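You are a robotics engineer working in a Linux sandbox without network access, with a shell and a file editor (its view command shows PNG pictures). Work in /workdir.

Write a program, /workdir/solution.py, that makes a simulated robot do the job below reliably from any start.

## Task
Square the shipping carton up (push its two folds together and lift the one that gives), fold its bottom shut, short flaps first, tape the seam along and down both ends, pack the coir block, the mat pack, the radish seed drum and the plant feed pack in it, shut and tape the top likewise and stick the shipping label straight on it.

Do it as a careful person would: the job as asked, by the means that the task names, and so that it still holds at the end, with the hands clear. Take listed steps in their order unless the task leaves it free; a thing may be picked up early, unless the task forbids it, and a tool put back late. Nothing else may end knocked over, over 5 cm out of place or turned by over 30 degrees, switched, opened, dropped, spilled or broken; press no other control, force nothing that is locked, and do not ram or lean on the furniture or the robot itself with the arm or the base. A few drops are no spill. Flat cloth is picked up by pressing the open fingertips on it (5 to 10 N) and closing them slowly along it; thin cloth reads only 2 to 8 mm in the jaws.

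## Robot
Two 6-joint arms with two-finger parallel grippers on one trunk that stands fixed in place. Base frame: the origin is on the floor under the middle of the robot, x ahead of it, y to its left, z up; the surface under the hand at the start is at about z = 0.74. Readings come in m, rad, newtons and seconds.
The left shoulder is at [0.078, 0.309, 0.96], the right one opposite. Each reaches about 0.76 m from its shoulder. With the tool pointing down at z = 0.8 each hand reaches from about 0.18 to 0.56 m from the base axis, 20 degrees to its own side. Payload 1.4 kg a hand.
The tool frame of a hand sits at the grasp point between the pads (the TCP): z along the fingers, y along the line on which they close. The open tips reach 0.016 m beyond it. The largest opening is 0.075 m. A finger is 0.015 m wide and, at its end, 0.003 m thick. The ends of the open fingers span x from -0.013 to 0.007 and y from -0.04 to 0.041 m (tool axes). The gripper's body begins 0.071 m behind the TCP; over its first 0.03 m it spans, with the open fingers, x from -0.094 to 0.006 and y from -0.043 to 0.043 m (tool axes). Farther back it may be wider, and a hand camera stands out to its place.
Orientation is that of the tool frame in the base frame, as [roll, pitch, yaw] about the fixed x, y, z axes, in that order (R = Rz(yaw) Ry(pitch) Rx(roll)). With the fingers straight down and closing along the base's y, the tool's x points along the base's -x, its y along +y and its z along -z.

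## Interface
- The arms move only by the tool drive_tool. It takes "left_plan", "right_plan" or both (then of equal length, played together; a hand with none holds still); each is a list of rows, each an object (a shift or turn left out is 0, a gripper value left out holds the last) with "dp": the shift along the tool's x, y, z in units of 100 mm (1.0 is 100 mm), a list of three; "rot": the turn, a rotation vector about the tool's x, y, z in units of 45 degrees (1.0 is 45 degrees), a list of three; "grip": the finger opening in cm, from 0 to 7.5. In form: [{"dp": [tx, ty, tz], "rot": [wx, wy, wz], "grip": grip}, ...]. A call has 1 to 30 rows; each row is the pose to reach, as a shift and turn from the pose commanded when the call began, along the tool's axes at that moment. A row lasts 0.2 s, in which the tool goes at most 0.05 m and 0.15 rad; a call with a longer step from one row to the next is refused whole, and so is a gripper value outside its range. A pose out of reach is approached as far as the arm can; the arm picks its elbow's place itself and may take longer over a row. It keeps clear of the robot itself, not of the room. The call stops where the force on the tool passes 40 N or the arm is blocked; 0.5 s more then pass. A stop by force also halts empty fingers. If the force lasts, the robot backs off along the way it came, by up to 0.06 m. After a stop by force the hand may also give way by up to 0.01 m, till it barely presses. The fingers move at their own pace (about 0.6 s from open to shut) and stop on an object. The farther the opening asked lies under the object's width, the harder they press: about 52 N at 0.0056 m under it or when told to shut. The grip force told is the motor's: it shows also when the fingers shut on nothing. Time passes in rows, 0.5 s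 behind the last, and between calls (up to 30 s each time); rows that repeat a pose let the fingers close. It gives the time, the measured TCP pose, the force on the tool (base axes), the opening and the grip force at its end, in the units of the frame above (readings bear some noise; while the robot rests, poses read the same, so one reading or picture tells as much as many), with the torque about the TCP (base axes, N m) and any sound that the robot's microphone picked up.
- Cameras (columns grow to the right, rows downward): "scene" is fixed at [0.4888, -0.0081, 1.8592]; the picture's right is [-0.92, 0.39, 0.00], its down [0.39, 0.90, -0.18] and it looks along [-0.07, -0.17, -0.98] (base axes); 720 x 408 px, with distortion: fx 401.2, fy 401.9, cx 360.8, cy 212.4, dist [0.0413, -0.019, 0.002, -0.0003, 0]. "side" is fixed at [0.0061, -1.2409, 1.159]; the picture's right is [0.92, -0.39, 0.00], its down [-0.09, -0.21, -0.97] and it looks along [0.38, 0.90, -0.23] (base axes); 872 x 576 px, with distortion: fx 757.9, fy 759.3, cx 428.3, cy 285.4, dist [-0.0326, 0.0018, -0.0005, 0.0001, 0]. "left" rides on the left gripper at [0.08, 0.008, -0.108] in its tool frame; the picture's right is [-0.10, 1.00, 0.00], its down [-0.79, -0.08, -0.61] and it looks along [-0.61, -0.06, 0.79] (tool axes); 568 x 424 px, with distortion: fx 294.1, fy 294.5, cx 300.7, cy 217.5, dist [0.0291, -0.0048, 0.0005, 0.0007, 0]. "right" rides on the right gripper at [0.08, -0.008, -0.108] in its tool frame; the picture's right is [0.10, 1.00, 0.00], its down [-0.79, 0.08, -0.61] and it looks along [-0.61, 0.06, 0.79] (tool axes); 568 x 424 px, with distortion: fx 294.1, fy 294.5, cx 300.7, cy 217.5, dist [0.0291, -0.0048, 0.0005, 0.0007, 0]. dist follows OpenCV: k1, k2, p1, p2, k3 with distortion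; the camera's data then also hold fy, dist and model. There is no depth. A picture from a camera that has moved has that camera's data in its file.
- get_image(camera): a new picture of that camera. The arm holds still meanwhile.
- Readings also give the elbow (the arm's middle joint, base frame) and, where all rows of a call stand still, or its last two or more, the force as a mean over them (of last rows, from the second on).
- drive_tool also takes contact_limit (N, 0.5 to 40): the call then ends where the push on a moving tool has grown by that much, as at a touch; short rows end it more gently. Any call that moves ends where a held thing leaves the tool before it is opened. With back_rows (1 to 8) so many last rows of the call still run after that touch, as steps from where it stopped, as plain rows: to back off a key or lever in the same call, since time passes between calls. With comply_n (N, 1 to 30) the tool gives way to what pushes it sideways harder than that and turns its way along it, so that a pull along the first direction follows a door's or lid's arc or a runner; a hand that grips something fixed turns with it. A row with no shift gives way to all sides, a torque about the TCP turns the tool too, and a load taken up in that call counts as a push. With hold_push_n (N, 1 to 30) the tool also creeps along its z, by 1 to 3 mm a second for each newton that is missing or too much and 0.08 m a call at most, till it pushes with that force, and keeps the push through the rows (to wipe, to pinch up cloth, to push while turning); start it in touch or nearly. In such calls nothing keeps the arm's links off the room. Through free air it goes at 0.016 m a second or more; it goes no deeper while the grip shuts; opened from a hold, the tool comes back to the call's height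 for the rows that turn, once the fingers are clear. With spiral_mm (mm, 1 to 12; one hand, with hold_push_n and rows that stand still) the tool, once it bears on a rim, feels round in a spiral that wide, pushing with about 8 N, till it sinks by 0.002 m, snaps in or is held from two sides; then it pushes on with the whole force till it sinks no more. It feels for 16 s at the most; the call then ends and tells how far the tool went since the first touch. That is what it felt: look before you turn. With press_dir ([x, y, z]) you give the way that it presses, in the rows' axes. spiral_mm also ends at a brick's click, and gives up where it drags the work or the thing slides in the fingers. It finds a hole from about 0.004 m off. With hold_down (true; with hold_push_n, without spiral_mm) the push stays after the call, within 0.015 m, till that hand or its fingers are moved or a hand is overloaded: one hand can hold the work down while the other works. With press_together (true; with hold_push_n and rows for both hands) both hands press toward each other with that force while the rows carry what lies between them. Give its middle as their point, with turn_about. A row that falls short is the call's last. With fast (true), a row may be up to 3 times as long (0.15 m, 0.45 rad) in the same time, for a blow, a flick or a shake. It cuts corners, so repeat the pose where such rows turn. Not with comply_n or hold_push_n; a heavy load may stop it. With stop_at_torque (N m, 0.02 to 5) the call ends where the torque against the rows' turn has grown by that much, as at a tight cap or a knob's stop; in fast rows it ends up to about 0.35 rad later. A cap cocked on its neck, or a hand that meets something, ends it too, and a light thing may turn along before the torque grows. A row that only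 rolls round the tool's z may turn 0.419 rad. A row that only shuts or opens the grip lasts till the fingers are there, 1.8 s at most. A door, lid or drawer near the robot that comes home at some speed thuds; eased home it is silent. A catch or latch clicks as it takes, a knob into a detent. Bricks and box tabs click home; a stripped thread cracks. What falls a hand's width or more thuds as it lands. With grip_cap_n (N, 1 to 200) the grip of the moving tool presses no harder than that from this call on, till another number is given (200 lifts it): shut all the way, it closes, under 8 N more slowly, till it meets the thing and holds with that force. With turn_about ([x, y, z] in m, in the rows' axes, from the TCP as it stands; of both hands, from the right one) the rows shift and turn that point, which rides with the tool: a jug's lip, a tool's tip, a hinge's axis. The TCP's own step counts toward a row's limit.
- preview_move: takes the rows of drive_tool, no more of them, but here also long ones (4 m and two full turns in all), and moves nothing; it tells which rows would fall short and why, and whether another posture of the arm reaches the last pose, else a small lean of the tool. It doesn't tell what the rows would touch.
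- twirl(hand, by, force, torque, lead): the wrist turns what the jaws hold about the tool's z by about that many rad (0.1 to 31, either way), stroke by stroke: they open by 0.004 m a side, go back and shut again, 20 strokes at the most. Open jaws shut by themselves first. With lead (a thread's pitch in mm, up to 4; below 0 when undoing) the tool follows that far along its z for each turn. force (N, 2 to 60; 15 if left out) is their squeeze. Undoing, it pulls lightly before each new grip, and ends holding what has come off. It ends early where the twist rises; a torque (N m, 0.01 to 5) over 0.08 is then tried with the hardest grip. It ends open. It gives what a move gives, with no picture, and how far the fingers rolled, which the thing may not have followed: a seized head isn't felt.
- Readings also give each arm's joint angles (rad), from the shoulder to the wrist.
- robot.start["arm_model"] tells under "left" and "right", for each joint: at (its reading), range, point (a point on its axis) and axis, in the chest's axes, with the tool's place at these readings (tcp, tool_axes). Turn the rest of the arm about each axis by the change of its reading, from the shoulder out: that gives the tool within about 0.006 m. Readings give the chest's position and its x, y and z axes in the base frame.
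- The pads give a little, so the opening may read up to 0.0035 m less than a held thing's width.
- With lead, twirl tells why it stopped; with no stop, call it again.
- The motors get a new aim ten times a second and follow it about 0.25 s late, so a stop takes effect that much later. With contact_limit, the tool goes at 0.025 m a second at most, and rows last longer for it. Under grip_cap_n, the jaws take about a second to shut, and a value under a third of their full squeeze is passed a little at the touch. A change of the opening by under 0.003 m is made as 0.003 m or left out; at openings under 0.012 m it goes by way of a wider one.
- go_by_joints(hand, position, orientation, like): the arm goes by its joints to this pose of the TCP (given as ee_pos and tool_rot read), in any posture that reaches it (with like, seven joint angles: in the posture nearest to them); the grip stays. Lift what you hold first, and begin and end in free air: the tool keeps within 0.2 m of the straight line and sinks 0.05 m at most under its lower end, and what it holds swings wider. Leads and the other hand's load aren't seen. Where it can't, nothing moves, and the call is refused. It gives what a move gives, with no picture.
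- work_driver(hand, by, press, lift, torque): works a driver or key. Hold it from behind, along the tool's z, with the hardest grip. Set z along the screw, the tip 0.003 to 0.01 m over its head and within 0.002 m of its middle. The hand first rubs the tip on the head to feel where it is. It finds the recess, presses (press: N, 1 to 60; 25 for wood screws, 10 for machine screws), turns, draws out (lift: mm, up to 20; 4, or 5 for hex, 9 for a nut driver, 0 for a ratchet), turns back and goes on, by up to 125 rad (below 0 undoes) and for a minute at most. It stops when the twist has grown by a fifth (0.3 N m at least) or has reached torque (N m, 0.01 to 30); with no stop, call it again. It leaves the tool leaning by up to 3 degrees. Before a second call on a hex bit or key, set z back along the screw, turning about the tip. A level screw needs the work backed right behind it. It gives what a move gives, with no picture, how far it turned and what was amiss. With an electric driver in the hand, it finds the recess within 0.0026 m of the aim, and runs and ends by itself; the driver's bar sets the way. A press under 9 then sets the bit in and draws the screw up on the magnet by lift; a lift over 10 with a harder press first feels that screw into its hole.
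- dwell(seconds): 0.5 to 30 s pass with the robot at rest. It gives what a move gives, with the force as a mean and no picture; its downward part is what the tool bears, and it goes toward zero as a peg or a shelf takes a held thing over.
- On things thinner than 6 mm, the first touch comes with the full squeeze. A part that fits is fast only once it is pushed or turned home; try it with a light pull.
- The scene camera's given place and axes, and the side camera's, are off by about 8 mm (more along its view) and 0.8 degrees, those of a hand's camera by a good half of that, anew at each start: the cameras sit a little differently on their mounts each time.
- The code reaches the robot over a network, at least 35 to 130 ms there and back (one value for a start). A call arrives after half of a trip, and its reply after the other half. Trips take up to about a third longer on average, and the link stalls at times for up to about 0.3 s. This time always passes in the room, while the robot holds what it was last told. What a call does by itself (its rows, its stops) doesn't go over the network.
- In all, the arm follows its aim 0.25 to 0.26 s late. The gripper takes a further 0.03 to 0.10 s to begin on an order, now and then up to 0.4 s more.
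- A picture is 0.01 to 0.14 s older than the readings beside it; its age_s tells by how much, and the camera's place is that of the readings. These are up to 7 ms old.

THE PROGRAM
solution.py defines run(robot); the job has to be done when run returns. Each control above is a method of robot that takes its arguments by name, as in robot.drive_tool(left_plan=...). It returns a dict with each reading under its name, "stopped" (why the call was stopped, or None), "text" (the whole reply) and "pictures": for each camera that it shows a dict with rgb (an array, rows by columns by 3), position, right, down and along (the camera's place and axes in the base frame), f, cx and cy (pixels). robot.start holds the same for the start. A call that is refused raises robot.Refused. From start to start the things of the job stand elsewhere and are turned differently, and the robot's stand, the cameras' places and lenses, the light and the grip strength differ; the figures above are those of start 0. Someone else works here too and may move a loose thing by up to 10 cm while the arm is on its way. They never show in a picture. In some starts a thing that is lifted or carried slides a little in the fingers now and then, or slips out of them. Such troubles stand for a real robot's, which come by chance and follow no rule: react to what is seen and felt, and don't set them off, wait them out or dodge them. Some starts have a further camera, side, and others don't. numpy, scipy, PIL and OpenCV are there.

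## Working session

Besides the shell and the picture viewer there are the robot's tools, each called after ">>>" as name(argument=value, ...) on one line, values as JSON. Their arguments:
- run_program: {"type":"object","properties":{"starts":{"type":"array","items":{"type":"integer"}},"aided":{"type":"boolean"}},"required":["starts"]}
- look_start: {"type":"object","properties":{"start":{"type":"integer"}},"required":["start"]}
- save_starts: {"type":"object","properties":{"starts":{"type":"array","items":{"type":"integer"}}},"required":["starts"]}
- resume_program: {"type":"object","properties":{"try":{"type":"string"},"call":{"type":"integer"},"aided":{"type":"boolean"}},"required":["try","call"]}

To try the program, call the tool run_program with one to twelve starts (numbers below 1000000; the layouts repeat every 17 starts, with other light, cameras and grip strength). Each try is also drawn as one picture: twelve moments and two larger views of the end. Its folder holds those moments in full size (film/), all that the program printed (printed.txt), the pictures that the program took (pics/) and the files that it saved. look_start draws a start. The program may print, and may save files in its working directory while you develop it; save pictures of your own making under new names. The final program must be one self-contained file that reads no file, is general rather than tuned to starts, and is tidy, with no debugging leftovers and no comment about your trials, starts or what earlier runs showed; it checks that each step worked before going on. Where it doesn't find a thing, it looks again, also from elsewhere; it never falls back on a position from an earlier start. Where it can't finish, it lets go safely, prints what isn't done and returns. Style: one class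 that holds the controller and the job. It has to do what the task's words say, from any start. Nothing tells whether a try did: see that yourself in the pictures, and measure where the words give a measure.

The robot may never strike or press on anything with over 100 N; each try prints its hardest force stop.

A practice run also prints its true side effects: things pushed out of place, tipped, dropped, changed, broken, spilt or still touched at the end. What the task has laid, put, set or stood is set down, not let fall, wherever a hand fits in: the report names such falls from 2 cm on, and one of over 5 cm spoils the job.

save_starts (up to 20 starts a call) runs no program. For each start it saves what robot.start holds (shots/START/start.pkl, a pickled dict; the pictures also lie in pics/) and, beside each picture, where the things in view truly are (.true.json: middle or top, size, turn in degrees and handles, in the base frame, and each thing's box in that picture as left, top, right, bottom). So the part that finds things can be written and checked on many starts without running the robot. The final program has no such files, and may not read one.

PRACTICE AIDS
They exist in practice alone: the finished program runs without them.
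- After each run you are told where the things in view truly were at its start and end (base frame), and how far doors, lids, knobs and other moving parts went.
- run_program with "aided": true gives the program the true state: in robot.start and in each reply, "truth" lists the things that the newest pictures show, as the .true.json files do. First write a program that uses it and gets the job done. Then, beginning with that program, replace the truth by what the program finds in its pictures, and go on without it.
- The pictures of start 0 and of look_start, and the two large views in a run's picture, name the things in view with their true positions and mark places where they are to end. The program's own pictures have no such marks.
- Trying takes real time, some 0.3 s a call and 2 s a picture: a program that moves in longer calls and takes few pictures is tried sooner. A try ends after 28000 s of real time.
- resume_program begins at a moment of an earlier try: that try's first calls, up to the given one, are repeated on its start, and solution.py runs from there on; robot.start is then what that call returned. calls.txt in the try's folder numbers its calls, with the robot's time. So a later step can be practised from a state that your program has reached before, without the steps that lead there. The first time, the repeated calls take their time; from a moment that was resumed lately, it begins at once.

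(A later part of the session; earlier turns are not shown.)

```bash
cd /workdir && grep -n "stick\|label" runs/088_start10/log.txt | head -8; awk '/>> .*label/{f=1} f' runs/088_start10/log.txt | head -24 | cut -c1-330; echo; ./S 088_start35 | head -50
```

```text
1092:>> sticking the label on
1093:   label left 11.578 18.219 0.214 -0.002 0.037 0.065 {'r': 'r lay_label:1984', 'g': 'l lay_label:1969', 'a': 'l set_grip:764'}
1095:NEAR lay_label:1969 {'l:body': 3}
1098:TROUBLE a move was cut short: left hand out of reach, approached as far as the arm can stick_label:1962 lay_label:1969 travel:933 move:684 play:2226 play:708 send:2222 send:733
1112:   check label 0 0 0
1113:== 850 sticking the label on
1114:>> sticking the label on
1115:   label left 13.643 20.84 0.225 -0.003 0.031 0.044 {'r': 'r lay_label:1984', 'g': 'l lay_label:1969', 'a': 'l set_grip:764'}
>> sticking the label on
   label left 11.578 18.219 0.214 -0.002 0.037 0.065 {'r': 'r lay_label:1984', 'g': 'l lay_label:1969', 'a': 'l set_grip:764'}
 831 1511s R 132,-561,1026 e0,3,4 r0 F2,-4,4 g0
NEAR lay_label:1969 {'l:body': 3}
 832 1514s L 232,400,864 e0,0,0 r0 F0,0,2 g60
    ! left hand out of reach, approached as far as the arm can : row 13 (row 13: the arm would meet the robot's body; short by 0.013 m and 0.105 rad)
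TROUBLE a move was cut short: left hand out of reach, approached as far as the arm can stick_label:1962 lay_label:1969 travel:933 move:684 play:2226 play:708 send:2222 send:733
 833 1516s L 232,400,864 e0,0,0 r0 F1,0,2 g60 R 130,-559,1028 e-1,2,2 r0 F1,-1,-3 g0
 834 1517s L 232,400,864 e0,0,0 r0 F0,-1,2 g60
 835 1518s L 231,395,906 e-1,-6,2 r2 F0,-1,-4 g60
 837 1520s L 230,392,905 e0,-2,-1 r1 F1,0,2 g60 R 127,-558,1029 e-2,2,1 r0 F2,-1,-4 g0
 838 1522s R 127,-557,1031 e-2,2,3 r0 F2,-1,-3 g15
 839 1523s R 129,-559,1064 e-1,0,-4 r1 F-2,4,-6 g15
 841 1527s R 317,-388,1026 e-1,3,2 r1 F4,-2,4 g15
 842 1530s L 319,390,1024 e-2,-3,1 r0 F-1,1,-2 g60
 843 1533s L 342,126,969 e-2,0,-2 r1 F-7,2,-3 g0
 844 1536s R 337,-181,965 e-2,0,-3 r1 F-7,1,-2 g0
   carton 0.86/458 at 418,-30,802 y156 w89 90,90,90,90 90,90,90,90 err 0,3,3 max 3
   spot gun 0.49/0.1 NO err 110,51,2 162
   spot gun 0.49/0.1 NO err 106,50,2 168
   check label 0 0 0
== 850 sticking the label on
>> sticking the label on
   label left 13.643 20.84 0.225 -0.003 0.031 0.044 {'r': 'r lay_label:1984', 'g': 'l lay_label:1969', 'a': 'l set_grip:764'}

   calibrated 0.857
   =80
   work [0.41, -0.18] -41.0 6.681 0.047 0.002 0.009 {'c': (0.018, 88, '410,-180,858'), 'r': 'r tumble:1457', 'a': 'lr fold_pair:1495', 'g': 'r tumble:1457'}
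   squaring [0.353, -0.352, 0.737] -121.177 0.0 0.64 0.201 0.01 0.133 {'r': 'l carry_carton:1416', 'g': 'lr bend:1340', 'a': 'l carry_carton:1423'}
>> moving the mat pack aside
   confirm mat  1.00/1.0 err -1,-1,-1 -1
TROUBLE the mat pack is not in the fingers relocate:1880 pick:1803 grasp:1794
   carton 0.97/466 at 351,-351,739 y-121 w1 0,0,0,0 0,0,0,0 err -1,1,0 max 1
   =103
   squaring [0.351, -0.351, 0.739] -121.279 0.0 0.604 0.198 0.01 0.133 {'r': 'l carry_carton:1416', 'g': 'lr bend:1340', 'a': 'l carry_carton:1423'}
>> laying the tape gun ready
   confirm None
   carton 0.96/482 at 352,-351,739 y-121 w2 0,0,0,0 0,0,0,0 err -1,1,1 max 2
   =124
   squaring [0.352, -0.351, 0.739] -121.176 0.0 0.564 0.199 0.01 0.133 {'r': 'l carry_carton:1416', 'g': 'lr bend:1340', 'a': 'l carry_carton:1423'}
>> squaring the carton
   confirm 0.98/297 at 353,-352,738 y-121 w2 0,0,0,0 0,0,0,0 err 0,0,-1 max 1
TROUBLE stopped in row 2 (left hand): the force on the tool passed its limit at 40 N ; the commanded pose is now the measured one square_up:1367 bend:1340 go:1336 move:68
   carton 0.99/398 at 362,-340,737 y-121 w1 0,0,0,0 0,0,0,0 err 0,0,-2 max 3
   =161
   squaring [0.34, -0.28, 0.737] -110.0 0.495 7.146 0.112 -0.002 0.113 {'r': 'l carry_carton:1416', 'g': 'l carry_carton:1418', 'a': 'lr lay_out:1299'}
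>> sliding the carton
   confirm 0.92/240 at 364,-339,738 y-121 w2 0,0,0,0 0,0,0,0 err 1,1,-1 max 2
   carton 0.86/374 at 346,-285,738 y-106 w1 0,0,0,0 0,0,0,0 err 0,-1,-1 max 2
   =179
   squaring [0.346, -0.285, 0.738] -106.048 0.0 6.81 0.169 -0.004 0.136 {'g': 'l carry_carton:1418', 'a': 'l carry_carton:1423', 'r': 'l carry_carton:1416', 'c': (0.0, 13
>> squaring the carton
   confirm 0.86/233 at 346,-285,737 y-106 w1 0,0,0,0 0,0,0,0 err 0,-1,-1 max 2
   guesses [0.06, 0.5, 0.13, 0.95, 0.96, 0.26, 0.16] 0.963
   carton 0.96/322 at 352,-187,737 y-117 w1 -4,-5,2,0 0,0,0,0 err 0,1,-2 max 3
   =213
   squaring [0.34, -0.28, 0.737] -110.0 0.591 6.889 0.117 -0.002 0.083 {'r': 'l carry_carton:1416', 'g': 'l carry_carton:1418', 'a': 'lr lay_out:1297', 'c': (0.013, 1, '3
>> sliding the carton
   confirm 0.77/238 at 352,-185,737 y-118 w1 -4,-5,2,0 0,0,0,0 err 0,3,-2 max 4
   carton 0.87/390 at 346,-272,738 y-107 w1 -4,-5,2,0 0,0,0,0 err 0,0,-1 max 2
   =231
   squaring [0.4, -0.28, 0.738] -80.0 0.725 9.456 0.236 -0.005 0.096 {'r': 'r square_up:1371', 'g': 'l carry_carton:1416', 'a': 'l carry_carton:1416', 'c': (0.005, 110, '
>> moving the coir block aside
   confirm coir 1.00/1.0 err 4,-1,-1 0
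   carton 0.92/393 at 346,-271,737 y-107 w1 -4,-5,2,0 0,0,0,0 err -1,1,-3 max 3
   =253
   squaring [0.4, -0.28, 0.737] -80.0 0.73 9.459 0.236 -0.005 0.096 {'r': 'r square_up:1371', 'g': 'l carry_carton:1416', 'a': 'l carry_carton:1416', 'c': (0.005, 110, '3
>> sliding the carton
   confirm 0.78/225 at 347,-271,737 y-106 w1 -4,-5,2,0 0,0,0,0 err 1,0,-2 max 2
   carton 0.97/377 at 395,-281,738 y-85 w1 -4,-5,2,0 0,0,0,0 err 0,-1,-1 max 2
   =271
   squaring [0.395, -0.281, 0.738] -85.377 0.0 6.081 0.212 -0.007 0.109 {'g': 'l square_up:1348', 'a': 'l carry_carton:1416', 'r': 'r square_up:1371', 'c': (-0.007, 135, 
>> squaring the carton
   confirm 0.89/302 at 396,-281,737 y-86 w1 -4,-5,2,0 0,0,0,0 err 1,0,-2 max 3
   carton 0.84/395 at 392,-199,811 y-82 w92 0,-4,7,0 2,0,-1,0 err -1,0,0 max 2
```

```bash
cd /workdir && ./Q 088_start35 '>> moving the mat' | head -30; ls runs/088_start35 | grep -v "^view\|^mark"; cat runs/088_start35/printed.txt | head -5; for r in 17 29; do echo "-- $r"; grep -B7 -A3 "not in the fingers" runs/088_start$r/log.txt | grep -v "   spot\|hardest" | cut -c1-200 | head -24; done
```

```text
>> moving the mat pack aside
   relocate right [.2,-.55,.731] 9.254 3.8 .009
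81 R 571,-164,817 e-3,2,0 r0 F-12,-3,-1 g75
   confirm mat  1.00/1.0 err -1,-1,-1 -1
85 R 583,-169,760 e0,-2,2 r1 F-12,-2,2 g75
86 R 584,-167,758 e1,1,1 r1 F-15,-2,2 g75
87 R 584,-167,759 e1,1,1 r1 F-8,-2,2 g59
TROUBLE the mat pack is not in the fingers relocate:1880 pick:1803 grasp:1794
88 L 136,559,1022 e0,0,1 r0 F3,4,4 g0 R 587,-166,762 e3,1,3 r1 F13,4,2 g56
89 L 136,559,1022 e0,0,1 r0 F2,2,2 g15
90 L 137,560,1055 e1,1,-6 r1 F0,-4,-7 g15
91 L 139,561,1051 e1,1,-4 r1 F-1,0,4 g15 R 587,-166,762 e0,0,0 r0 F2,1,0 g56
92 R 587,-166,762 e0,0,0 r0 F1,0,1 g56
93 R 585,-167,789 e-2,-1,-12 r1 F15,4,-2 g55
94 L 321,389,1025 e-1,-2,3 r1 F3,3,4 g15
95 R 319,-397,1023 e1,-1,3 r1 F5,0,4 g55
96 R 243,-506,878 e-1,3,-3 r1 F1,1,2 g41
    ! heard : crack
97 L 250,-198,898 e-4,0,0 r1 F-3,12,-2 g0
   carton .97/466 at 351,-351,739 y-121 w1 0,0,0,0 0,0,0,0 err -1,1,0 max 1
== 103 moving the mat pack aside
calls.txt
film
film.png
log.txt
pics
printed.txt
solution.py
While moving the mat pack aside: the mat pack is not in the fingers.
While squaring the carton: a move was cut short: stopped in row 2 (left hand): the force on the tool passed its limit at 40 N (the readings are from after the stop); the commanded pose is now the measured one.
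While looking at the carton: the carton is not to be made out.
While setting the carton straight: no pose of the right hand reaches there.
While setting the carton straight: no pose of the right hand reaches there.
-- 17
 517 1020s R 314,-397,1033 e-2,0,1 r0 F5,-1,4 g0
 518 1022s L 374,184,835 e-2,0,-2 r1 F1,2,4 g75
   confirm coir 0.81/1.0 NO err 12,3,0 0
 522 1026s L 373,184,776 e-1,1,-1 r0 F2,2,3 g75
 523 1027s L 371,184,776 e-4,1,-2 r1 F-7,4,1 g75
 524 1033s L 371,184,776 e-4,1,-2 r1 F-4,2,2 g0
TROUBLE the coir block is not in the fingers pack:1916 pick:1803 grasp:1794
 525 1034s L 370,184,776 e-1,1,0 r0 F0,-1,3 g0 R 314,-399,1036 e-1,0,2 r0 F3,1,-4 g0
 526 1035s L 369,184,776 e-2,1,0 r1 F0,1,2 g15
 527 1036s L 367,185,814 e-4,1,-3 r1 F0,0,-5 g15
-- 29
   pack left 6.19 [6.2, 0.0, 0.18, 0.019]
 460 870s R 322,-391,1017 e-1,1,0 r1 F4,-1,4 g0
 461 873s L 333,417,836 e-2,-1,-2 r0 F0,-2,3 g75
   confirm coir 0.96/1.0 err 1,-4,0 0
 465 877s L 329,417,792 e-4,-1,15 r1 F1,-2,15 g75
 466 878s L 329,417,791 e-3,-2,14 r1 F3,-2,26 g74
 467 884s L 324,429,789 e-9,10,12 r4 F-1,-1,24 g41
TROUBLE the coir block is not in the fingers pack:1916 pick:1803 grasp:1794
 468 886s L 325,430,793 e2,2,3 r1 F0,-2,3 g25 R 322,-392,1018 e0,1,1 r1 F3,0,4 g0
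 469 887s L 326,430,792 e2,2,3 r1 F-1,-2,2 g26
 470 889s L 325,430,820 e1,1,-9 r0 F1,0,-6 g26
```

```bash
cd /workdir && cat off.py | head -60; grep -n "ROBOT_BODY" -A4 src/10_shapes.py src/00_geometry.py | head -20; grep -n "def link_balls" -A22 src/*.py
```

```text
"""offline helpers: from off import *"""
import glob,os,json,sys
os.chdir('/workdir')
exec(compile(''.join(open(f).read() for f in sorted(glob.glob('src/[0-8]*.py')))+open('dev.py').read(),'/workdir/lib.py','exec'))
os.system('rm -f v/a.png; cat src/[0-8]*.py dev.py > lib.py')
np.set_printoptions(precision=3,suppress=True,linewidth=200)
def log(*a): QUIET or print(*[np.round(x,3).tolist() if isinstance(x,(np.ndarray,float)) else x for x in a])
def load(f):
    v,st=pickle.loads(zlib.decompress(open(f,'rb').read())); s=Packer.__new__(Packer); vars(s).update(st)
    for a in s.arms.values(): a.error=np.r_[a.error,0][:13]
    v.open=v.open.astype(np.float32); v.tints=relative_tints(v,s.table_z); v.maps={}; v.nearness=0*v.open; up(s); v.warmth=warmth(v.rgb); s.rehearsal=None
    return s,v
def views(d,cam=''): return sorted(glob.glob(f'runs/{d}/view*{cam}.pk'))
def shot(n):
    return Packer(Record(start=pickle.load(open(f'shots/{n}/start.pkl','rb'))))
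def truth(n): return {t['name']:t for f in glob.glob(f'shots/{n}/pics/*.true.json') for t in json.load(open(f))['things']}
def mont(ims,cols,w,out='v/a.png'):
    ims=[cv2.resize(i,(w,int(i.shape[0]*w/i.shape[1])),interpolation=cv2.INTER_AREA if w<i.shape[1] else cv2.INTER_CUBIC) for i in ims]; h=max(i.shape[0] for i in ims)
    ims=[np.pad(i,((0,h-i.shape[0]),(0,0),(0,0))) for i in ims]; ims+=[ims[0]*0]*(-len(ims)%cols)
    cv2.imwrite(out,np.vstack([np.hstack(ims[i:i+cols]) for i in range(0,len(ims),cols)])[...,::-1])
def masked(v):
    im=v.rgb.copy(); cv2.drawContours(im,cv2.findContours(v.open.astype(np.uint8),cv2.RETR_LIST,cv2.CHAIN_APPROX_NONE)[0],-1,(0,255,255),1); return im
def dots(im,P,col=(255,0,0),r=1):
    for p in np.reshape(P,(-1,2)): cv2.circle(im,np.round(p*16).astype(int).tolist(),int(r*16),col,-1,cv2.LINE_AA,4)
    return im
def text(im,t): cv2.putText(im,str(t),(4,22),0,0.7,(255,255,0),2); return im
def scene(n):
    """a Dev controller for a layout, filled from truth, arms stowed"""
    s=shot(n); s.__class__=Dev; T={k.replace('shipping carton ',''):t for k,t in truth(n).items()}
    s.robot=Record(T=T,fake=True); s.things={k:true_thing(T,k) for k in LOOKS if true_thing(T,k)}; s.table_z=min(t['foot_top_z'][0] for t in T.values() if 'foot_top_z' in t)
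    for h in SIDE: s.arms[h].q=vec(-75*DEG,-.35,2,.9,np.pi/2,0)
    return s
SCENES=pickle.load(open('scenes.pk','rb'))
def full(n):
    s=shot(n); s.table_z,th=SCENES[n]; s.things=dict(th); s.table=s.things.pop('table')
    for h in SIDE: s.arms[h].q=vec(-75*DEG,-.35,2,.9,np.pi/2,0)
    return s
def mark(r,n):
    _,name,st,T=pickle.loads(zlib.decompress(open(glob.glob(f'runs/{r}*/mark_{n}.pk')[0],'rb').read())); s=Packer.__new__(Packer); vars(s).update(st); s.T=T; up(s); return s
def marks(r):
    import re
    return sorted(int(re.findall(r'mark_(\d+)',f)[0]) for f in glob.glob(f'runs/{r}/mark_*.pk'))
def up(s):
    for k,t in s.things.items(): t.size=getattr(t,'size',GOODS.get(k))
    if isinstance(s.packed,set): s.packed={}
    s.fallen=getattr(s,'fallen',set())
def drymark(n,text,k=0):
    b=[x for x in open(f'/tmp/dry/{n}/log.txt').read().split('\n== ')[1:] if text in x][k]
    _,name,st,T=pickle.loads(zlib.decompress(open(f'/tmp/dry/{n}/mark_{b.split()[0]}.pk','rb').read())); s=Packer.__new__(Packer); vars(s).update(st); up(s); return s
src/00_geometry.py:109:ROBOT_BODY = [Box(vec(0.045, 0, 0.848), vec(0.12, 0.42, 0.02), EYE),
src/00_geometry.py-110-              Box(vec(-0.02, 0, 1.1), vec(0.05, 0.05, 0.6), EYE),
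src/00_geometry.py-111-              Box(vec(0.065, 0.3, 0.93), vec(0.05, 0.05, 0.065), EYE),
src/00_geometry.py-112-              Box(vec(0.065, -0.3, 0.93), vec(0.05, 0.05, 0.065), EYE)]
src/00_geometry.py-113-
src/00_geometry.py:200:def link_balls(hand, grip):
src/00_geometry.py-201-    """Balls that fill the four links, each in its own axes; the fingers come last."""
src/00_geometry.py-202-    line, gap = np.linspace, grip / 2
src/00_geometry.py-203-    tool = [line((-0.044, 0, -0.172, 0.032), (-0.044, 0, -0.112, 0.032), 3),
src/00_geometry.py-204-            line((0.01, 0, -0.128, 0.007), (0.06, 0, -0.128, 0.007), 3), [(0.09, 0.008 * SIDE[hand], -0.124, 0.016)]]
src/00_geometry.py-205-    tool += [line((-0.08, y, -0.085, 0.016), (-0.008, y, -0.085, 0.016), 4) for y in (-0.028, 0.028)]
src/00_geometry.py-206-    for s in (-1, 1):
src/00_geometry.py-207-        tool += [line((-0.005, s * (gap + 0.011), -0.06, 0.013), (-0.08, s * (gap + 0.011), -0.06, 0.013), 3),
src/00_geometry.py-208-                 line((-0.002, s * (gap + 0.007), -0.035, 0.009), (-0.053, s * (gap + 0.007), -0.037, 0.009), 3)]
src/00_geometry.py-209-    for s in (-1, 1):
src/00_geometry.py-210-        tool += [[(0.001, s * (gap + 0.004), -0.012, 0.006), (-0.029, s * (gap + 0.004), -0.012, 0.006),
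src/00_geometry.py-211-                  (-0.002, s * (gap + 0.002), 0.011, 0.005)]]
src/00_geometry.py-212-    return [line((0, 0, 0.09, 0.042), (0, 0, 0.264, 0.046), 5),
src/00_geometry.py-213-            line((-0.06, 0, 0.02, 0.036), (-0.06, 0, 0.2, 0.032), 6),
src/00_geometry.py-214-            vec((0, -0.012, 0, 0.036), (0, 0.012, 0, 0.036), (-0.045, 0, 0.035, 0.026), (-0.068, 0, WRIST, 0.036)),
src/00_geometry.py-215-            np.vstack(tool)]
src/00_geometry.py-216-
src/00_geometry.py-217-
src/00_geometry.py-218-FINGER_BALLS = 6
```

```bash
cd /workdir && cat > a.py <<'E'
from off import *
import off
s=mark('088_start10',850); s.__class__=Dev
P=sorted(s.label_plans(s.lid().at(0,0.02,CARD/2)),key=lambda p:p.cost)
f=s.things['feeder']; print(f.p,heading(f.R[:,0]))
bend,back=grid(range(20,66,5),(0.015,0.003)); place=s.lid().at(0,0.02,CARD/2)
for hand,az,flip in product(SIDE,range(-90,91,10),(0,180)):
    cost=((bend-35)/25)**2+(az/60)**2-back/0.03
    p,R=s.peel_poses(f.p+f.R@vec(-0.026,0,FEEDER[2]),f.R,bend,az,flip)
    above=p[:,:1]+0.035*Z-back[:,None,None]*f.R[:,0]
    try: take=s.rate(hand,np.hstack([above,p]),np.hstack([R[:,:1],R]),0.055,cost,('feeder',),('arm',))[0]
    except Trouble: continue
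    o=f'{hand} az{az} f{flip} take c{take.cost:.1f} g{take.gap*1000:.0f} r{take.room:.2f} b{bend[take.index]} k{back[take.index]}'
    try:
        put=s.rate(hand,*s.peel_poses(place,s.lid().R,bend,az,flip),0.02,cost,('carton',),('arm',))[0]; o+=f' put c{put.cost:.1f} g{put.gap*1000:.0f} r{put.room:.2f} b{bend[put.index]}'
    except Trouble: o+=' no put'
    if take.gap>-0.012: print(o)
E
python3 a.py 2>&1 | head -40; grep -h "out of reach.*row\|   label\|^ [0-9]* [0-9]*s L 2[0-9][0-9],[34]" runs/088_start10/log.txt | tail -42 | grep -B1 "out of reach\|  label" | cut -c1-200 | head -40
```

```text
[0.292 0.397 0.748] 5.005277984223654
left az-40 f180 take c7.4 g-2 r0.22 b35 k0.003 put c4.1 g10 r0.50 b65
left az-30 f180 take c10.9 g-8 r0.30 b65 k0.015 put c2.8 g15 r0.43 b65
left az0 f0 take c14.6 g-12 r0.08 b65 k0.015 put c0.4 g24 r0.83 b55
left az0 f180 take c12.5 g-12 r0.26 b65 k0.015 put c1.1 g24 r0.18 b55
left az50 f0 take c11.2 g-8 r0.37 b65 k0.015 put c13.3 g-11 r0.09 b25
left az60 f0 take c9.7 g-3 r0.36 b65 k0.003 no put
left az70 f0 take c7.1 g2 r0.21 b45 k0.003 no put
right az60 f180 take c15.1 g-12 r0.12 b65 k0.015 put c4.6 g10 r0.48 b65
right az80 f180 take c13.5 g-10 r0.56 b65 k0.015 put c13.1 g-4 r0.05 b65
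 856 1552s L 200,403,871 e0,0,0 r0 F2,6,0 g44
    ! left hand out of reach, approached as far as the arm can : row 1 (row 1: the arm would meet the robot's body; short by 0.008 m and 0.035 rad)
--
 861 1558s L 201,401,909 e0,-2,0 r0 F0,6,-1 g44 R 130,-561,1023 e-1,1,1 r0 F3,-2,3 g0
   label left 14.37 22.494 0.226 -0.004 0.031 0.044 {'r': 'r lay_label:1984', 'g': 'l lay_label:1971', 'a': 'l set_grip:764'}
--
 880 1590s L 211,404,856 e0,0,0 r0 F-1,-1,4 g44
    ! left hand out of reach, approached as far as the arm can : row 3 (row 3: the arm would meet the robot's body; short by 0.007 m and 0.0 rad)
--
 885 1595s L 211,399,891 e-1,-3,-2 r1 F-2,0,4 g44 R 133,-560,1025 e1,1,2 r1 F0,-6,4 g0
   label left 14.166 22.171 0.223 -0.004 0.031 0.044 {'r': 'r lay_label:1984', 'g': 'l lay_label:1969', 'a': 'l set_grip:764'}
--
 904 1627s L 200,404,872 e0,0,0 r0 F0,4,0 g44
    ! left hand out of reach, approached as far as the arm can : row 1 (row 1: the arm would meet the robot's body; short by 0.006 m and 0.017 rad)
--
 909 1633s L 202,402,910 e0,-2,0 r0 F-1,6,0 g44 R 129,-565,1025 e-1,0,0 r0 F1,2,-4 g0
   label left 14.384 22.52 0.223 -0.004 0.031 0.044 {'r': 'r lay_label:1984', 'g': 'l settle:754', 'a': 'l set_grip:764'}
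--
 928 1665s L 208,402,869 e0,0,0 r0 F1,-1,3 g45
    ! left hand out of reach, approached as far as the arm can : row 1 (row 1: the arm would meet the robot's body; short by 0.008 m and 0.035 rad)
--
 933 1670s L 209,399,906 e0,-1,-1 r1 F-2,-3,1 g45 R 129,-561,1022 e0,1,0 r0 F3,-3,3 g0
   label left 15.218 28.772 0.088 -0.009 0.031 0.044 {'r': 'l lay_label:1971', 'g': 'l lay_label:1971', 'a': 'l set_grip:764'}
--
 952 1703s L 211,392,854 e0,0,0 r0 F-3,0,3 g44
    ! left hand out of reach, approached as far as the arm can : row 3 (row 3: the arm would meet the robot's body; short by 0.006 m and 0.0 rad)
--
 957 1709s L 212,391,891 e1,0,2 r1 F1,1,4 g44 R 129,-561,1028 e0,1,2 r1 F1,-3,-2 g0
   label left 14.32 28.95 0.225 -0.011 0.031 0.044 {'r': 'r lay_label:1984', 'g': 'l lay_label:1971', 'a': 'l set_grip:764'}
    ! left hand out of reach, approached as far as the arm can : row 1 (row 1: the arm would meet the robot's body; short by 0.004 m and 0.017 rad)
```

```bash
cd /workdir && ls runs/088_start10/pics | tail -70 | tr '\n' ' '; grep -n "^FEEDER\|^LABEL\|^TIP\|^GOODS\|^SLOTS" -A1 src/*.py | cut -c1-220; grep -n '"feeder"' src/10_shapes.py src/25_looks.py | cut -c1-250
```

```text
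849_scene.json 849_scene.png 862_left.json 862_left.png 864_right.json 864_right.png 865_scene.json 865_scene.png 866_side.json 866_side.png 882_left.json 882_left.png 884_right.json 884_right.png 885_scene.json 885_scene.png 886_side.json 886_side.png 890_left.json 890_left.png 891_scene.json 891_scene.png 906_left.json 906_left.png 908_right.json 908_right.png 909_scene.json 909_scene.png 910_side.json 910_side.png 914_left.json 914_left.png 915_scene.json 915_scene.png 930_left.json 930_left.png 932_right.json 932_right.png 933_scene.json 933_scene.png 934_side.json 934_side.png 938_left.json 938_left.png 939_scene.json 939_scene.png 954_left.json 954_left.png 956_right.json 956_right.png 957_scene.json 957_scene.png 958_side.json 958_side.png 962_left.json 962_left.png 963_scene.json 963_scene.png 978_left.json 978_left.png 980_right.json 980_right.png 981_scene.json 981_scene.png 982_side.json 982_side.png 986_left.json 986_left.png 987_scene.json 987_scene.png src/00_geometry.py:108:TIP, TIP_RADIUS = vec(-0.002, 0, 0.011), 0.005
src/00_geometry.py-109-ROBOT_BODY = [Box(vec(0.045, 0, 0.848), vec(0.12, 0.42, 0.02), EYE),
--
src/10_shapes.py:8:GOODS = {"coir block": vec(0.085, 0.052, 0.032), "mat pack": vec(0.095, 0.05, 0.028),
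src/10_shapes.py-9-         "radish seed drum": vec(0.05, 0.05, 0.044), "plant feed pack": vec(0.04, 0.04, 0.042)}
src/10_shapes.py:10:SLOTS = {"mat pack": (-0.066, -0.012), "coir block": (0.066, -0.015), "radish seed drum": (0, 0.028), "plant feed pack": (0, -0.034)}
src/10_shapes.py-11-ROLL, ROLLER, ROLLER_RADIUS = vec(0.125, 0.026, 0), vec(0.234, -0.034, 0), 0.012
src/10_shapes.py:62:    elif thing.kind == "feeder":
src/25_looks.py:35:    "feeder": [("white", rim(0.102, 0.071, 0.075, at=-0.03)), ("-white", rim(0.114, 0.083, 0.075, at=-0.03)),
src/25_looks.py:46:SURE = {"leaflet": 0.5, "carton": 0.72, "table": 0.45, "feeder": 0.72, "gun": 0.72,
```

```bash
cd /workdir && sed -n 1,8p src/10_shapes.py; sed -n 55,70p src/10_shapes.py; python3 - <<'E'
from off import *
d='runs/088_start10/pics/'
r=lambda n: cv2.imread(d+n+'.png')[...,::-1]
sc=r('885_scene'); sd=r('886_side')
mont([r('890_left'),r('938_left'),sc,sd],2,600)
E
```

```text
# ---------------------------------------------------------------- the things

LENGTH, WIDTH, HEIGHT, CARD, FLAP = 0.21, 0.15, 0.101, 0.0035, 0.0765
WALLS = ("front", "right", "back", "left")
LONG, SHORT = WALLS[::2], WALLS[1::2]
GOODS = {"coir block": vec(0.085, 0.052, 0.032), "mat pack": vec(0.095, 0.05, 0.028),
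            boxes = [Box(ZERO, vec((LENGTH + WIDTH) / 2, HEIGHT / 2 + FLAP, 0.006), EYE)]
    elif thing.kind == "gun":
        boxes = [Box(ZERO, vec(0.061, 0.011, 0.017), EYE), Box(ROLL, vec(0.05, 0.05, 0.029), EYE),
                 Box(vec(0.2, -0.02, 0), vec(0.048, 0.018, 0.029), rot(Z, -25))]
    elif thing.kind == "leaflet":
        boxes = [Box(vec(0.095, 0, 0.132), vec(0.163, 0.21, 0.004), rot(Y, -55)),
                 Box(vec(0.12, 0, 0.04), vec(0.075, 0.21, 0.04), EYE)]
    elif thing.kind == "feeder":
        boxes = [Box(0.0375 * Z, vec(0.06, 0.06, 0.0375), EYE), Box(vec(-0.07, 0, 0.075), vec(0.014, 0.038, 0.001), EYE)]
    else:
        boxes = [Box(thing.size[2] / 2 * Z, thing.size / 2, EYE)]
    return placed(boxes, thing.p, thing.R)


def changed(thing, **changes):
    return Record(**{**vars(thing), **changes})
```

View /workdir/v/a.png

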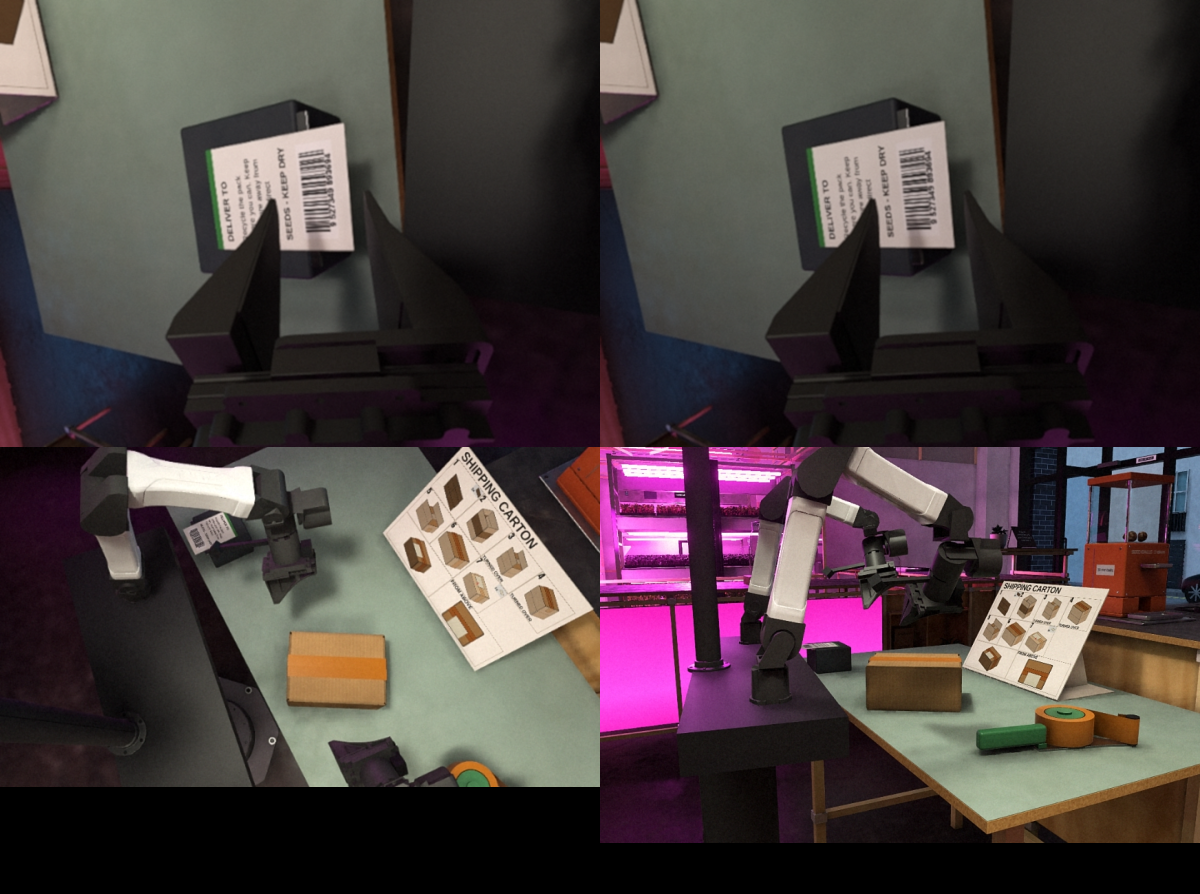

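```bash
cd /workdir && cat > a.py <<'E'
from off import *
import off
s=mark('088_start10',850); s.__class__=Dev
f=s.things['feeder']; h='left'
def body(p,R,g):
    q=true_inverse(p,R,h,s.arms[h].error)[0]; e=s.arms[h].error; s.arms[h].error=0*e; b=s.balls(h,q,g); s.arms[h].error=e; b2=s.balls(h,q,g)
    d=box_distance(b[...,5:,:3],ROBOT_BODY[0])-b[...,5:,3]; return d.min(-1),d.argmin(-1)-d.shape[-1],(box_distance(b2[...,5:,:3],ROBOT_BODY[0])-b2[...,5:,3]).min(-1)
for az,fl,b,p,g in [(-40,180,35,(232,400,864),60),(0,180,65,(200,403,871),44),(-30,180,65,(200,403,871),44),(-30,180,65,(211,404,856),44),(-30,180,65,(200,404,872),44),(-30,180,65,(208,402,869),44),(0,180,65,(211,392,854),44),(0,0,65,(211,392,854),44)]:
    P,R=s.peel_poses(f.p+f.R@vec(-0.026,0,FEEDER[2]),f.R,b,az,fl); print(az,fl,b,P[0,0],p,body(vec(*p)/1000,R[0,0],g/1000))
print(s.arms[h].error)
res=[]
for az,fl,b,off_ in product(range(-70,91,5),(0,180),range(15,71,5),(0,0.008)):
    P,R=s.peel_poses(f.p+f.R@vec(-0.026,-np.sign(az)*off_,FEEDER[2]),f.R,b,az,fl); P=P[0];R=R[0]
    room=true_inverse(P,R,h,s.arms[h].error)[1]
    if room.min()<0.05: continue
    g=min(0.04/sin(b),0.05); res.append((round(body(P[0],R[0],g)[0]*1000),az,fl,b,off_,round(room.min(),2).item(),round(body(P[0]+0.035*Z,R[0],g)[0]*1000)))
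for r in sorted(res,reverse=True)[:25]: print(r)
E
python3 a.py 2>&1 | head -50
```

```text
-40 180 35 [0.212 0.412 0.831] (232, 400, 864) (np.float64(0.006083300580972726), np.int64(-12), np.float64(0.004840817681771048))
0 180 65 [0.218 0.388 0.836] (200, 403, 871) (np.float64(0.0002470426280013491), np.int64(-3), np.float64(0.001168357953336279))
-30 180 65 [0.216 0.406 0.836] (200, 403, 871) (np.float64(-0.0013514542400901363), np.int64(-3), np.float64(0.0007599518503890847))
-30 180 65 [0.216 0.406 0.836] (211, 404, 856) (np.float64(-0.0032060705535162225), np.int64(-9), np.float64(-0.0027580525886766296))
-30 180 65 [0.216 0.406 0.836] (200, 404, 872) (np.float64(-0.0006226501072428359), np.int64(-3), np.float64(0.0011038271945066841))
-30 180 65 [0.216 0.406 0.836] (208, 402, 869) (np.float64(0.005644102918220869), np.int64(-3), np.float64(0.006562582519137787))
0 180 65 [0.218 0.388 0.836] (211, 392, 854) (np.float64(-0.0012015350532719408), np.int64(-9), np.float64(-0.002239298270741914))
0 0 65 [0.217 0.392 0.836] (211, 392, 854) (np.float64(-0.002329690703833683), np.int64(-15), np.float64(-0.00141739206158109))
[-0.006  0.012  0.004  0.003 -0.019 -0.068  0.004 -0.003 -0.001  0.003 -0.013  0.002  0.   ]
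(21, -45, 180, 30, 0.008, 0.07, 14)
(18, -45, 180, 35, 0.008, 0.09, 14)
(16, -40, 180, 70, 0.008, 0.09, 17)
(16, -40, 180, 30, 0.008, 0.17, 12)
(16, -45, 180, 40, 0.008, 0.1, 13)
(15, 75, 0, 55, 0, 0.07, 13)
(15, -40, 180, 65, 0.008, 0.12, 15)
(15, -40, 180, 35, 0.008, 0.19, 12)
(15, -45, 180, 60, 0.008, 0.07, 15)
(15, -45, 180, 45, 0.008, 0.1, 13)
(15, -45, 180, 30, 0, 0.09, 11)
(14, 75, 0, 60, 0, 0.06, 13)
(14, -40, 180, 40, 0.008, 0.2, 11)
(14, -45, 180, 65, 0, 0.06, 14)
(13, -35, 180, 70, 0.008, 0.16, 16)
(13, -40, 180, 60, 0.008, 0.16, 13)
(13, -45, 180, 55, 0.008, 0.09, 13)
(13, -45, 180, 50, 0.008, 0.1, 13)
(13, -45, 180, 35, 0, 0.11, 11)
(13, -45, 180, 25, 0, 0.06, 11)
(12, 75, 0, 50, 0, 0.07, 13)
(12, 70, 0, 70, 0.008, 0.1, 12)
(12, 70, 0, 70, 0, 0.14, 12)
(12, -40, 180, 45, 0.008, 0.2, 11)
(12, -45, 180, 60, 0, 0.09, 13)
```

```bash
cd /workdir && cat ed.py && python3 - <<'E'
from ed import *
sub("-np.clip(azimuth / 2400, -0.022, 0.022)","-np.clip(azimuth / 1600, -0.025, 0.025)")
sub("""        self.settle(hand)
        self.set_grip(hand, 0, force)
        if abs(self.gap(hand) - width) > 0.008:
            raise""","""        opening = self.arms[hand].grip
        self.settle(hand)
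        self.set_grip(hand, 0, force)
        if abs(self.gap(hand) - width) > 0.008:
            self.set_grip(hand, opening)
            self.missed = name
            raise""")
E
cat src/40_look.py | sed -n 1,5p; grep -n "def confirm" -A42 src/50_find.py; grep -n "def observe" -A45 src/50_find.py | head -70; grep "^== " runs/088_start10/log.txt | tail -9 | head -3
```

```text
import glob
def sub(old,new,n=1):
    F=[f for f in glob.glob('/workdir/src/*.py')+['/workdir/dev.py'] if old in open(f).read()]
    c=sum(open(f).read().count(old) for f in F)
    if c!=n: print('!!! MATCHES',c,old[:70]); return
    for f in F: t=open(f).read(); open(f,'w').write(t.replace(old,new))
def put(name,new):
    """replaces a whole def"""
    import re
    for f in glob.glob('/workdir/src/*.py'):
        t=open(f).read(); m=re.search(r'^( *)def '+name+r'\(.*\n((\1 .*)?\n)*',t,re.M)
        if m:
            old=m.group(0).rstrip('\n'); new=new.strip('\n')
            open(f,'w').write(t.replace(old,new) if new else t.replace(m.group(0),'')); return
    print('!!! NO DEF',name)

    # ------------------------------------------------------------ looking

    def look(self, camera):
        if camera in SIDE:
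186:    def confirm(self, name, *hands):
187-        """Just before hands meet a thing, looks whether it is still there."""
188-        known = self.things[name]
189-        if self.rehearsal:
190-            return known
191-        views = [self.look(camera) for camera in (*hands, "scene")]
192-        if name == "carton":
193-            found = self.fit_carton(views, known, (10, 5, 3))
194-            log('   confirm', self.tell_carton(found))
195-            if found.count > 40 and (found.score < 0.35 or norm(found.p - known.p) > 0.01):
196-                raise Trouble("the carton has moved")
197-            return known
198-        found = trace(views[0], known) if name in GOODS else None
199-        log('   confirm', found and self.tell_spot(name, changed(found, seen=1), found.score > 0.85))
200-        if found and found.score > 0.85:
201-            self.things[name] = found
202-        elif not self.spot(name, views, 0.16).sure:
203-            self.tries[name] += 1
204-            if self.tries[name] % 2:
205-                self.missed = name
206-                raise Trouble(f"the {name} is not where it was")
207-        elif norm(self.things[name].p - known.p) > 0.02 or np.any(self.things[name].size != known.size):
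208-            raise Trouble(f"the {name} has moved")
209-        return self.things[name]
173:    def observe(self, before):
174-        """Looks at the carton from both sides and from above, and finds the loose things anew."""
175-        for hand in sorted(SIDE, key=lambda hand: self.aim(hand).p[2]):
176-            self.watch(hand)
177-        views = [self.look(camera) for camera in self.mounts]
178-        self.find_carton(views, before)
179-        for name in ("gun", *GOODS):
180-            if name in self.things:
181-                near = [view for view in views[:-1] if norm(view.p - self.things[name].p) < 0.5]
182-                self.spot_best(name, views[-1:], near + views[-1:], reach=0.16, leeway=0.025)
183-        if self.tries["sticking the label on"]:
184-            self.label = self.find_label(views)
185-
186-    def confirm(self, name, *hands):
187-        """Just before hands meet a thing, looks whether it is still there."""
188-        known = self.things[name]
189-        if self.rehearsal:
190-            return known
191-        views = [self.look(camera) for camera in (*hands, "scene")]
192-        if name == "carton":
193-            found = self.fit_carton(views, known, (10, 5, 3))
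194-            log('   confirm', self.tell_carton(found))
195-            if found.count > 40 and (found.score < 0.35 or norm(found.p - known.p) > 0.01):
196-                raise Trouble("the carton has moved")
197-            return known
198-        found = trace(views[0], known) if name in GOODS else None
199-        log('   confirm', found and self.tell_spot(name, changed(found, seen=1), found.score > 0.85))
200-        if found and found.score > 0.85:
201-            self.things[name] = found
202-        elif not self.spot(name, views, 0.16).sure:
203-            self.tries[name] += 1
204-            if self.tries[name] % 2:
205-                self.missed = name
206-                raise Trouble(f"the {name} is not where it was")
207-        elif norm(self.things[name].p - known.p) > 0.02 or np.any(self.things[name].size != known.size):
208-            raise Trouble(f"the {name} has moved")
209-        return self.things[name]
== 809 taping the top
== 830 putting the tape gun back
== 850 sticking the label on
```

```bash
cd /workdir && ./rs 088_start10 830 >/dev/null; ./mk - st.py; ls runs | tail -1
```

```text
088_start9
```

>>> resume_program(try="088_start10", call=830, aided=true)

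```text
start 10: the program ran to its end; ended at 1757 s after 154 calls; force stops 0; side effects: none; picture: runs/089_start10/film.png
truly, at the start (base frame, m): shipping carton middle [0.454, 0.058, 0.748], turned -65.0 degrees; coir block middle [0.481, 0.422, 0.762], turned -159.0 degrees; shipping carton inside top [0.414, 0.039, 0.825], turned -65.0 degrees; mat pack middle [0.27, 0.23, 0.76], turned -87.0 degrees; radish seed drum middle [0.658, 0.109, 0.768], turned 174.0 degrees; plant feed pack middle [0.705, -0.201, 0.767], turned -135.0 degrees; shipping label middle [0.261, 0.397, 0.821], turned -84.0 degrees; shipping carton left bottom flap middle [0.364, 0.049, 0.755], turned to 0.0 degrees (shut 90.0, open 0.0); shipping carton left wall middle [0.441, 0.085, 0.755], turned to 2.0 degrees (shut 90.0, open 0.0); label feeder middle [0.287, 0.399, 0.784], turned -84.0 degrees; shipping carton front bottom flap middle [0.373, 0.02, 0.748], turned to 0.0 degrees (shut 90.0, open 0.0); shipping carton left top flap middle [0.518, 0.121, 0.755], turned to 0.0 degrees (shut 90.0, open 0.0); green tape gun middle [0.56, -0.379, 0.775], turned -4.0 degrees; shipping carton front top flap middle [0.535, 0.095, 0.748], turned to 0.0 degrees (shut 90.0, open 0.0); shipping carton right bottom flap middle [0.453, -0.141, 0.751], turned to -0.0 degrees (shut 90.0, open 0.0); shipping carton back bottom flap middle [0.437, -0.116, 0.757], turned to 0.0 degrees (shut 90.0, open 0.0)
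truly, at the end (base frame, m): shipping carton middle [0.387, -0.103, 0.799], turned 156.0 degrees; shipping label middle [0.261, 0.397, 0.821], turned -84.0 degrees; shipping carton front top flap middle [0.403, -0.068, 0.849], turned to 90.3 degrees (shut 90.0, open 0.0); shipping carton right top flap middle [0.355, -0.004, 0.845], turned to 90.5 degrees (shut 90.0, open 0.0); shipping carton back top flap middle [0.433, 0.003, 0.849], turned to 90.3 degrees (shut 90.0, open 0.0); shipping carton right wall middle [0.32, 0.011, 0.799], turned to 89.7 degrees (shut 90.0, open 0.0); shipping carton left top flap middle [0.481, -0.06, 0.845], turned to 90.3 degrees (shut 90.0, open 0.0); shipping carton back wall middle [0.449, 0.038, 0.799], turned to 90.3 degrees (shut 90.0, open 0.0); shipping carton front bottom flap middle [0.403, -0.068, 0.748], turned to 90.0 degrees (shut 90.0, open 0.0); shipping carton left wall middle [0.516, -0.075, 0.799], turned to 89.7 degrees (shut 90.0, open 0.0); label feeder middle [0.287, 0.399, 0.784], turned -84.0 degrees; green tape gun middle [0.558, -0.378, 0.775], turned -3.0 degrees
truly, parts that move: shipping carton left bottom flap turns from 90 (shut) to 0 (open) degrees: 0 at the start, 0 to 145.4 on the way, 89.7 at the end; shipping carton left wall turns from 90 (shut) to 0 (open) degrees: 2 at the start, 2 to 135 on the way, 89.7 at the end; shipping carton front bottom flap turns from 90 (shut) to 0 (open) degrees: 0 at the start, -2.1 to 90.4 on the way, 90 at the end; shipping carton left top flap turns from 90 (shut) to 0 (open) degrees: 0 at the start, -0.5 to 140.8 on the way, 90.3 at the end; shipping carton front top flap turns from 90 (shut) to 0 (open) degrees: 0 at the start, -6.2 to 90.4 on the way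, 90.3 at the end; shipping carton right bottom flap turns from 90 (shut) to 0 (open) degrees: -0 at the start, -0 to 144.5 on the way, 89.7 at the end; shipping carton back bottom flap turns from 90 (shut) to 0 (open) degrees: 0 at the start, -11 to 90.4 on the way, 90 at the end; shipping carton right wall turns from 90 (shut) to 0 (open) degrees: 2 at the start, 2 to 135 on the way, 89.7 at the end
While sticking the label on: a move was cut short: left hand out of reach, approached as far as the arm can.
While sticking the label on: a move was cut short: left hand out of reach, approached as far as the arm can.
While sticking the label on: a move was cut short: left hand out of reach, approached as far as the arm can.
While sticking the label on: a move was cut short: left hand out of reach, approached as far as the arm can.
While sticking the label on: a move was cut short: left hand out of reach, approached as far as the arm can.
While sticking the label on: a move was cut short: left hand out of reach, approached as far as the arm can.
While sticking the label on: a move was cut short: left hand out of reach, approached as far as the arm can.
```

```bash
cd /workdir && grep -E "out of reach.*row|   label|NEAR|TROUBLE" -B1 runs/089_start10/log.txt | grep -v "^--\|^>>" | cut -c1-190 | head -24; sed -n 831,834p runs/089_start10/calls.txt | cut -c1-1500
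```

```text
   label left 7.383 11.386 0.193 0.002 0.031 0.065 {'r': 'l lay_label:1979', 'g': 'l lay_label:1977', 'a': 'l set_grip:764'}
 832 1516s L 225,409,868 e0,0,0 r0 F1,0,2 g57
    ! left hand out of reach, approached as far as the arm can : row 13 (row 13: the arm would meet the robot's body; short by 0.005 m and 0.035 rad)
TROUBLE a move was cut short: left hand out of reach, approached as far as the arm can stick_label:1965 lay_label:1972 travel:933 move:684 play:2229 play:708 send:2225 send:733
   label left 11.738 22.575 0.225 -0.007 0.033 0.065 {'r': 'r lay_label:1987', 'g': 'l lay_label:1972', 'a': 'l set_grip:764'}
 847 1543s R 131,-563,1024 e-1,0,2 r1 F2,-4,4 g0
NEAR lay_label:1972 {'l:body': -2}
 848 1546s L 236,400,869 e0,0,0 r0 F2,0,4 g60
    ! left hand out of reach, approached as far as the arm can : row 13 (row 13: the arm would meet the robot's body; short by 0.014 m and 0.105 rad)
TROUBLE a move was cut short: left hand out of reach, approached as far as the arm can stick_label:1965 lay_label:1972 travel:933 move:684 play:2229 play:708 send:2225 send:733
   label left 11.738 22.575 0.226 -0.007 0.033 0.065 {'r': 'r lay_label:1987', 'g': 'l lay_label:1972', 'a': 'l set_grip:764'}
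 867 1576s R 132,-563,1023 e0,0,1 r0 F2,-4,5 g0
NEAR lay_label:1972 {'l:body': -2}
 868 1580s L 234,399,867 e0,0,0 r0 F1,0,3 g61
    ! left hand out of reach, approached as far as the arm can : row 14 (row 14: the arm would meet the robot's body; short by 0.016 m and 0.122 rad)
TROUBLE a move was cut short: left hand out of reach, approached as far as the arm can stick_label:1965 lay_label:1972 travel:933 move:684 play:2229 play:708 send:2225 send:733
   label left 13.555 26.578 0.15 -0.009 0.032 0.044 {'r': 'l lay_label:1990', 'g': 'l lay_label:1974', 'a': 'l set_grip:764'}
 887 1610s R 133,-562,1025 e1,1,3 r0 F1,-4,5 g0
NEAR lay_label:1972 {'l:body': 1}
   spot feed 0.95/1.0 err 3,-3,2 -1
NEAR lay_label:1974 {'l:body': -5}
 892 1618s L 203,386,864 e0,0,0 r0 F-4,0,3 g45
    ! left hand out of reach, approached as far as the arm can : row 2 (row 2: the arm would meet the robot's body; short by 0.008 m and 0.017 rad)
TROUBLE a move was cut short: left hand out of reach, approached as far as the arm can stick_label:1965 lay_label:1974 move:684 play:2229 play:708 send:2225 send:733
831 1513.2 s drive_tool
832 1516.5 s drive_tool
833 1517.3 s drive_tool
834 1518.5 s drive_tool
```

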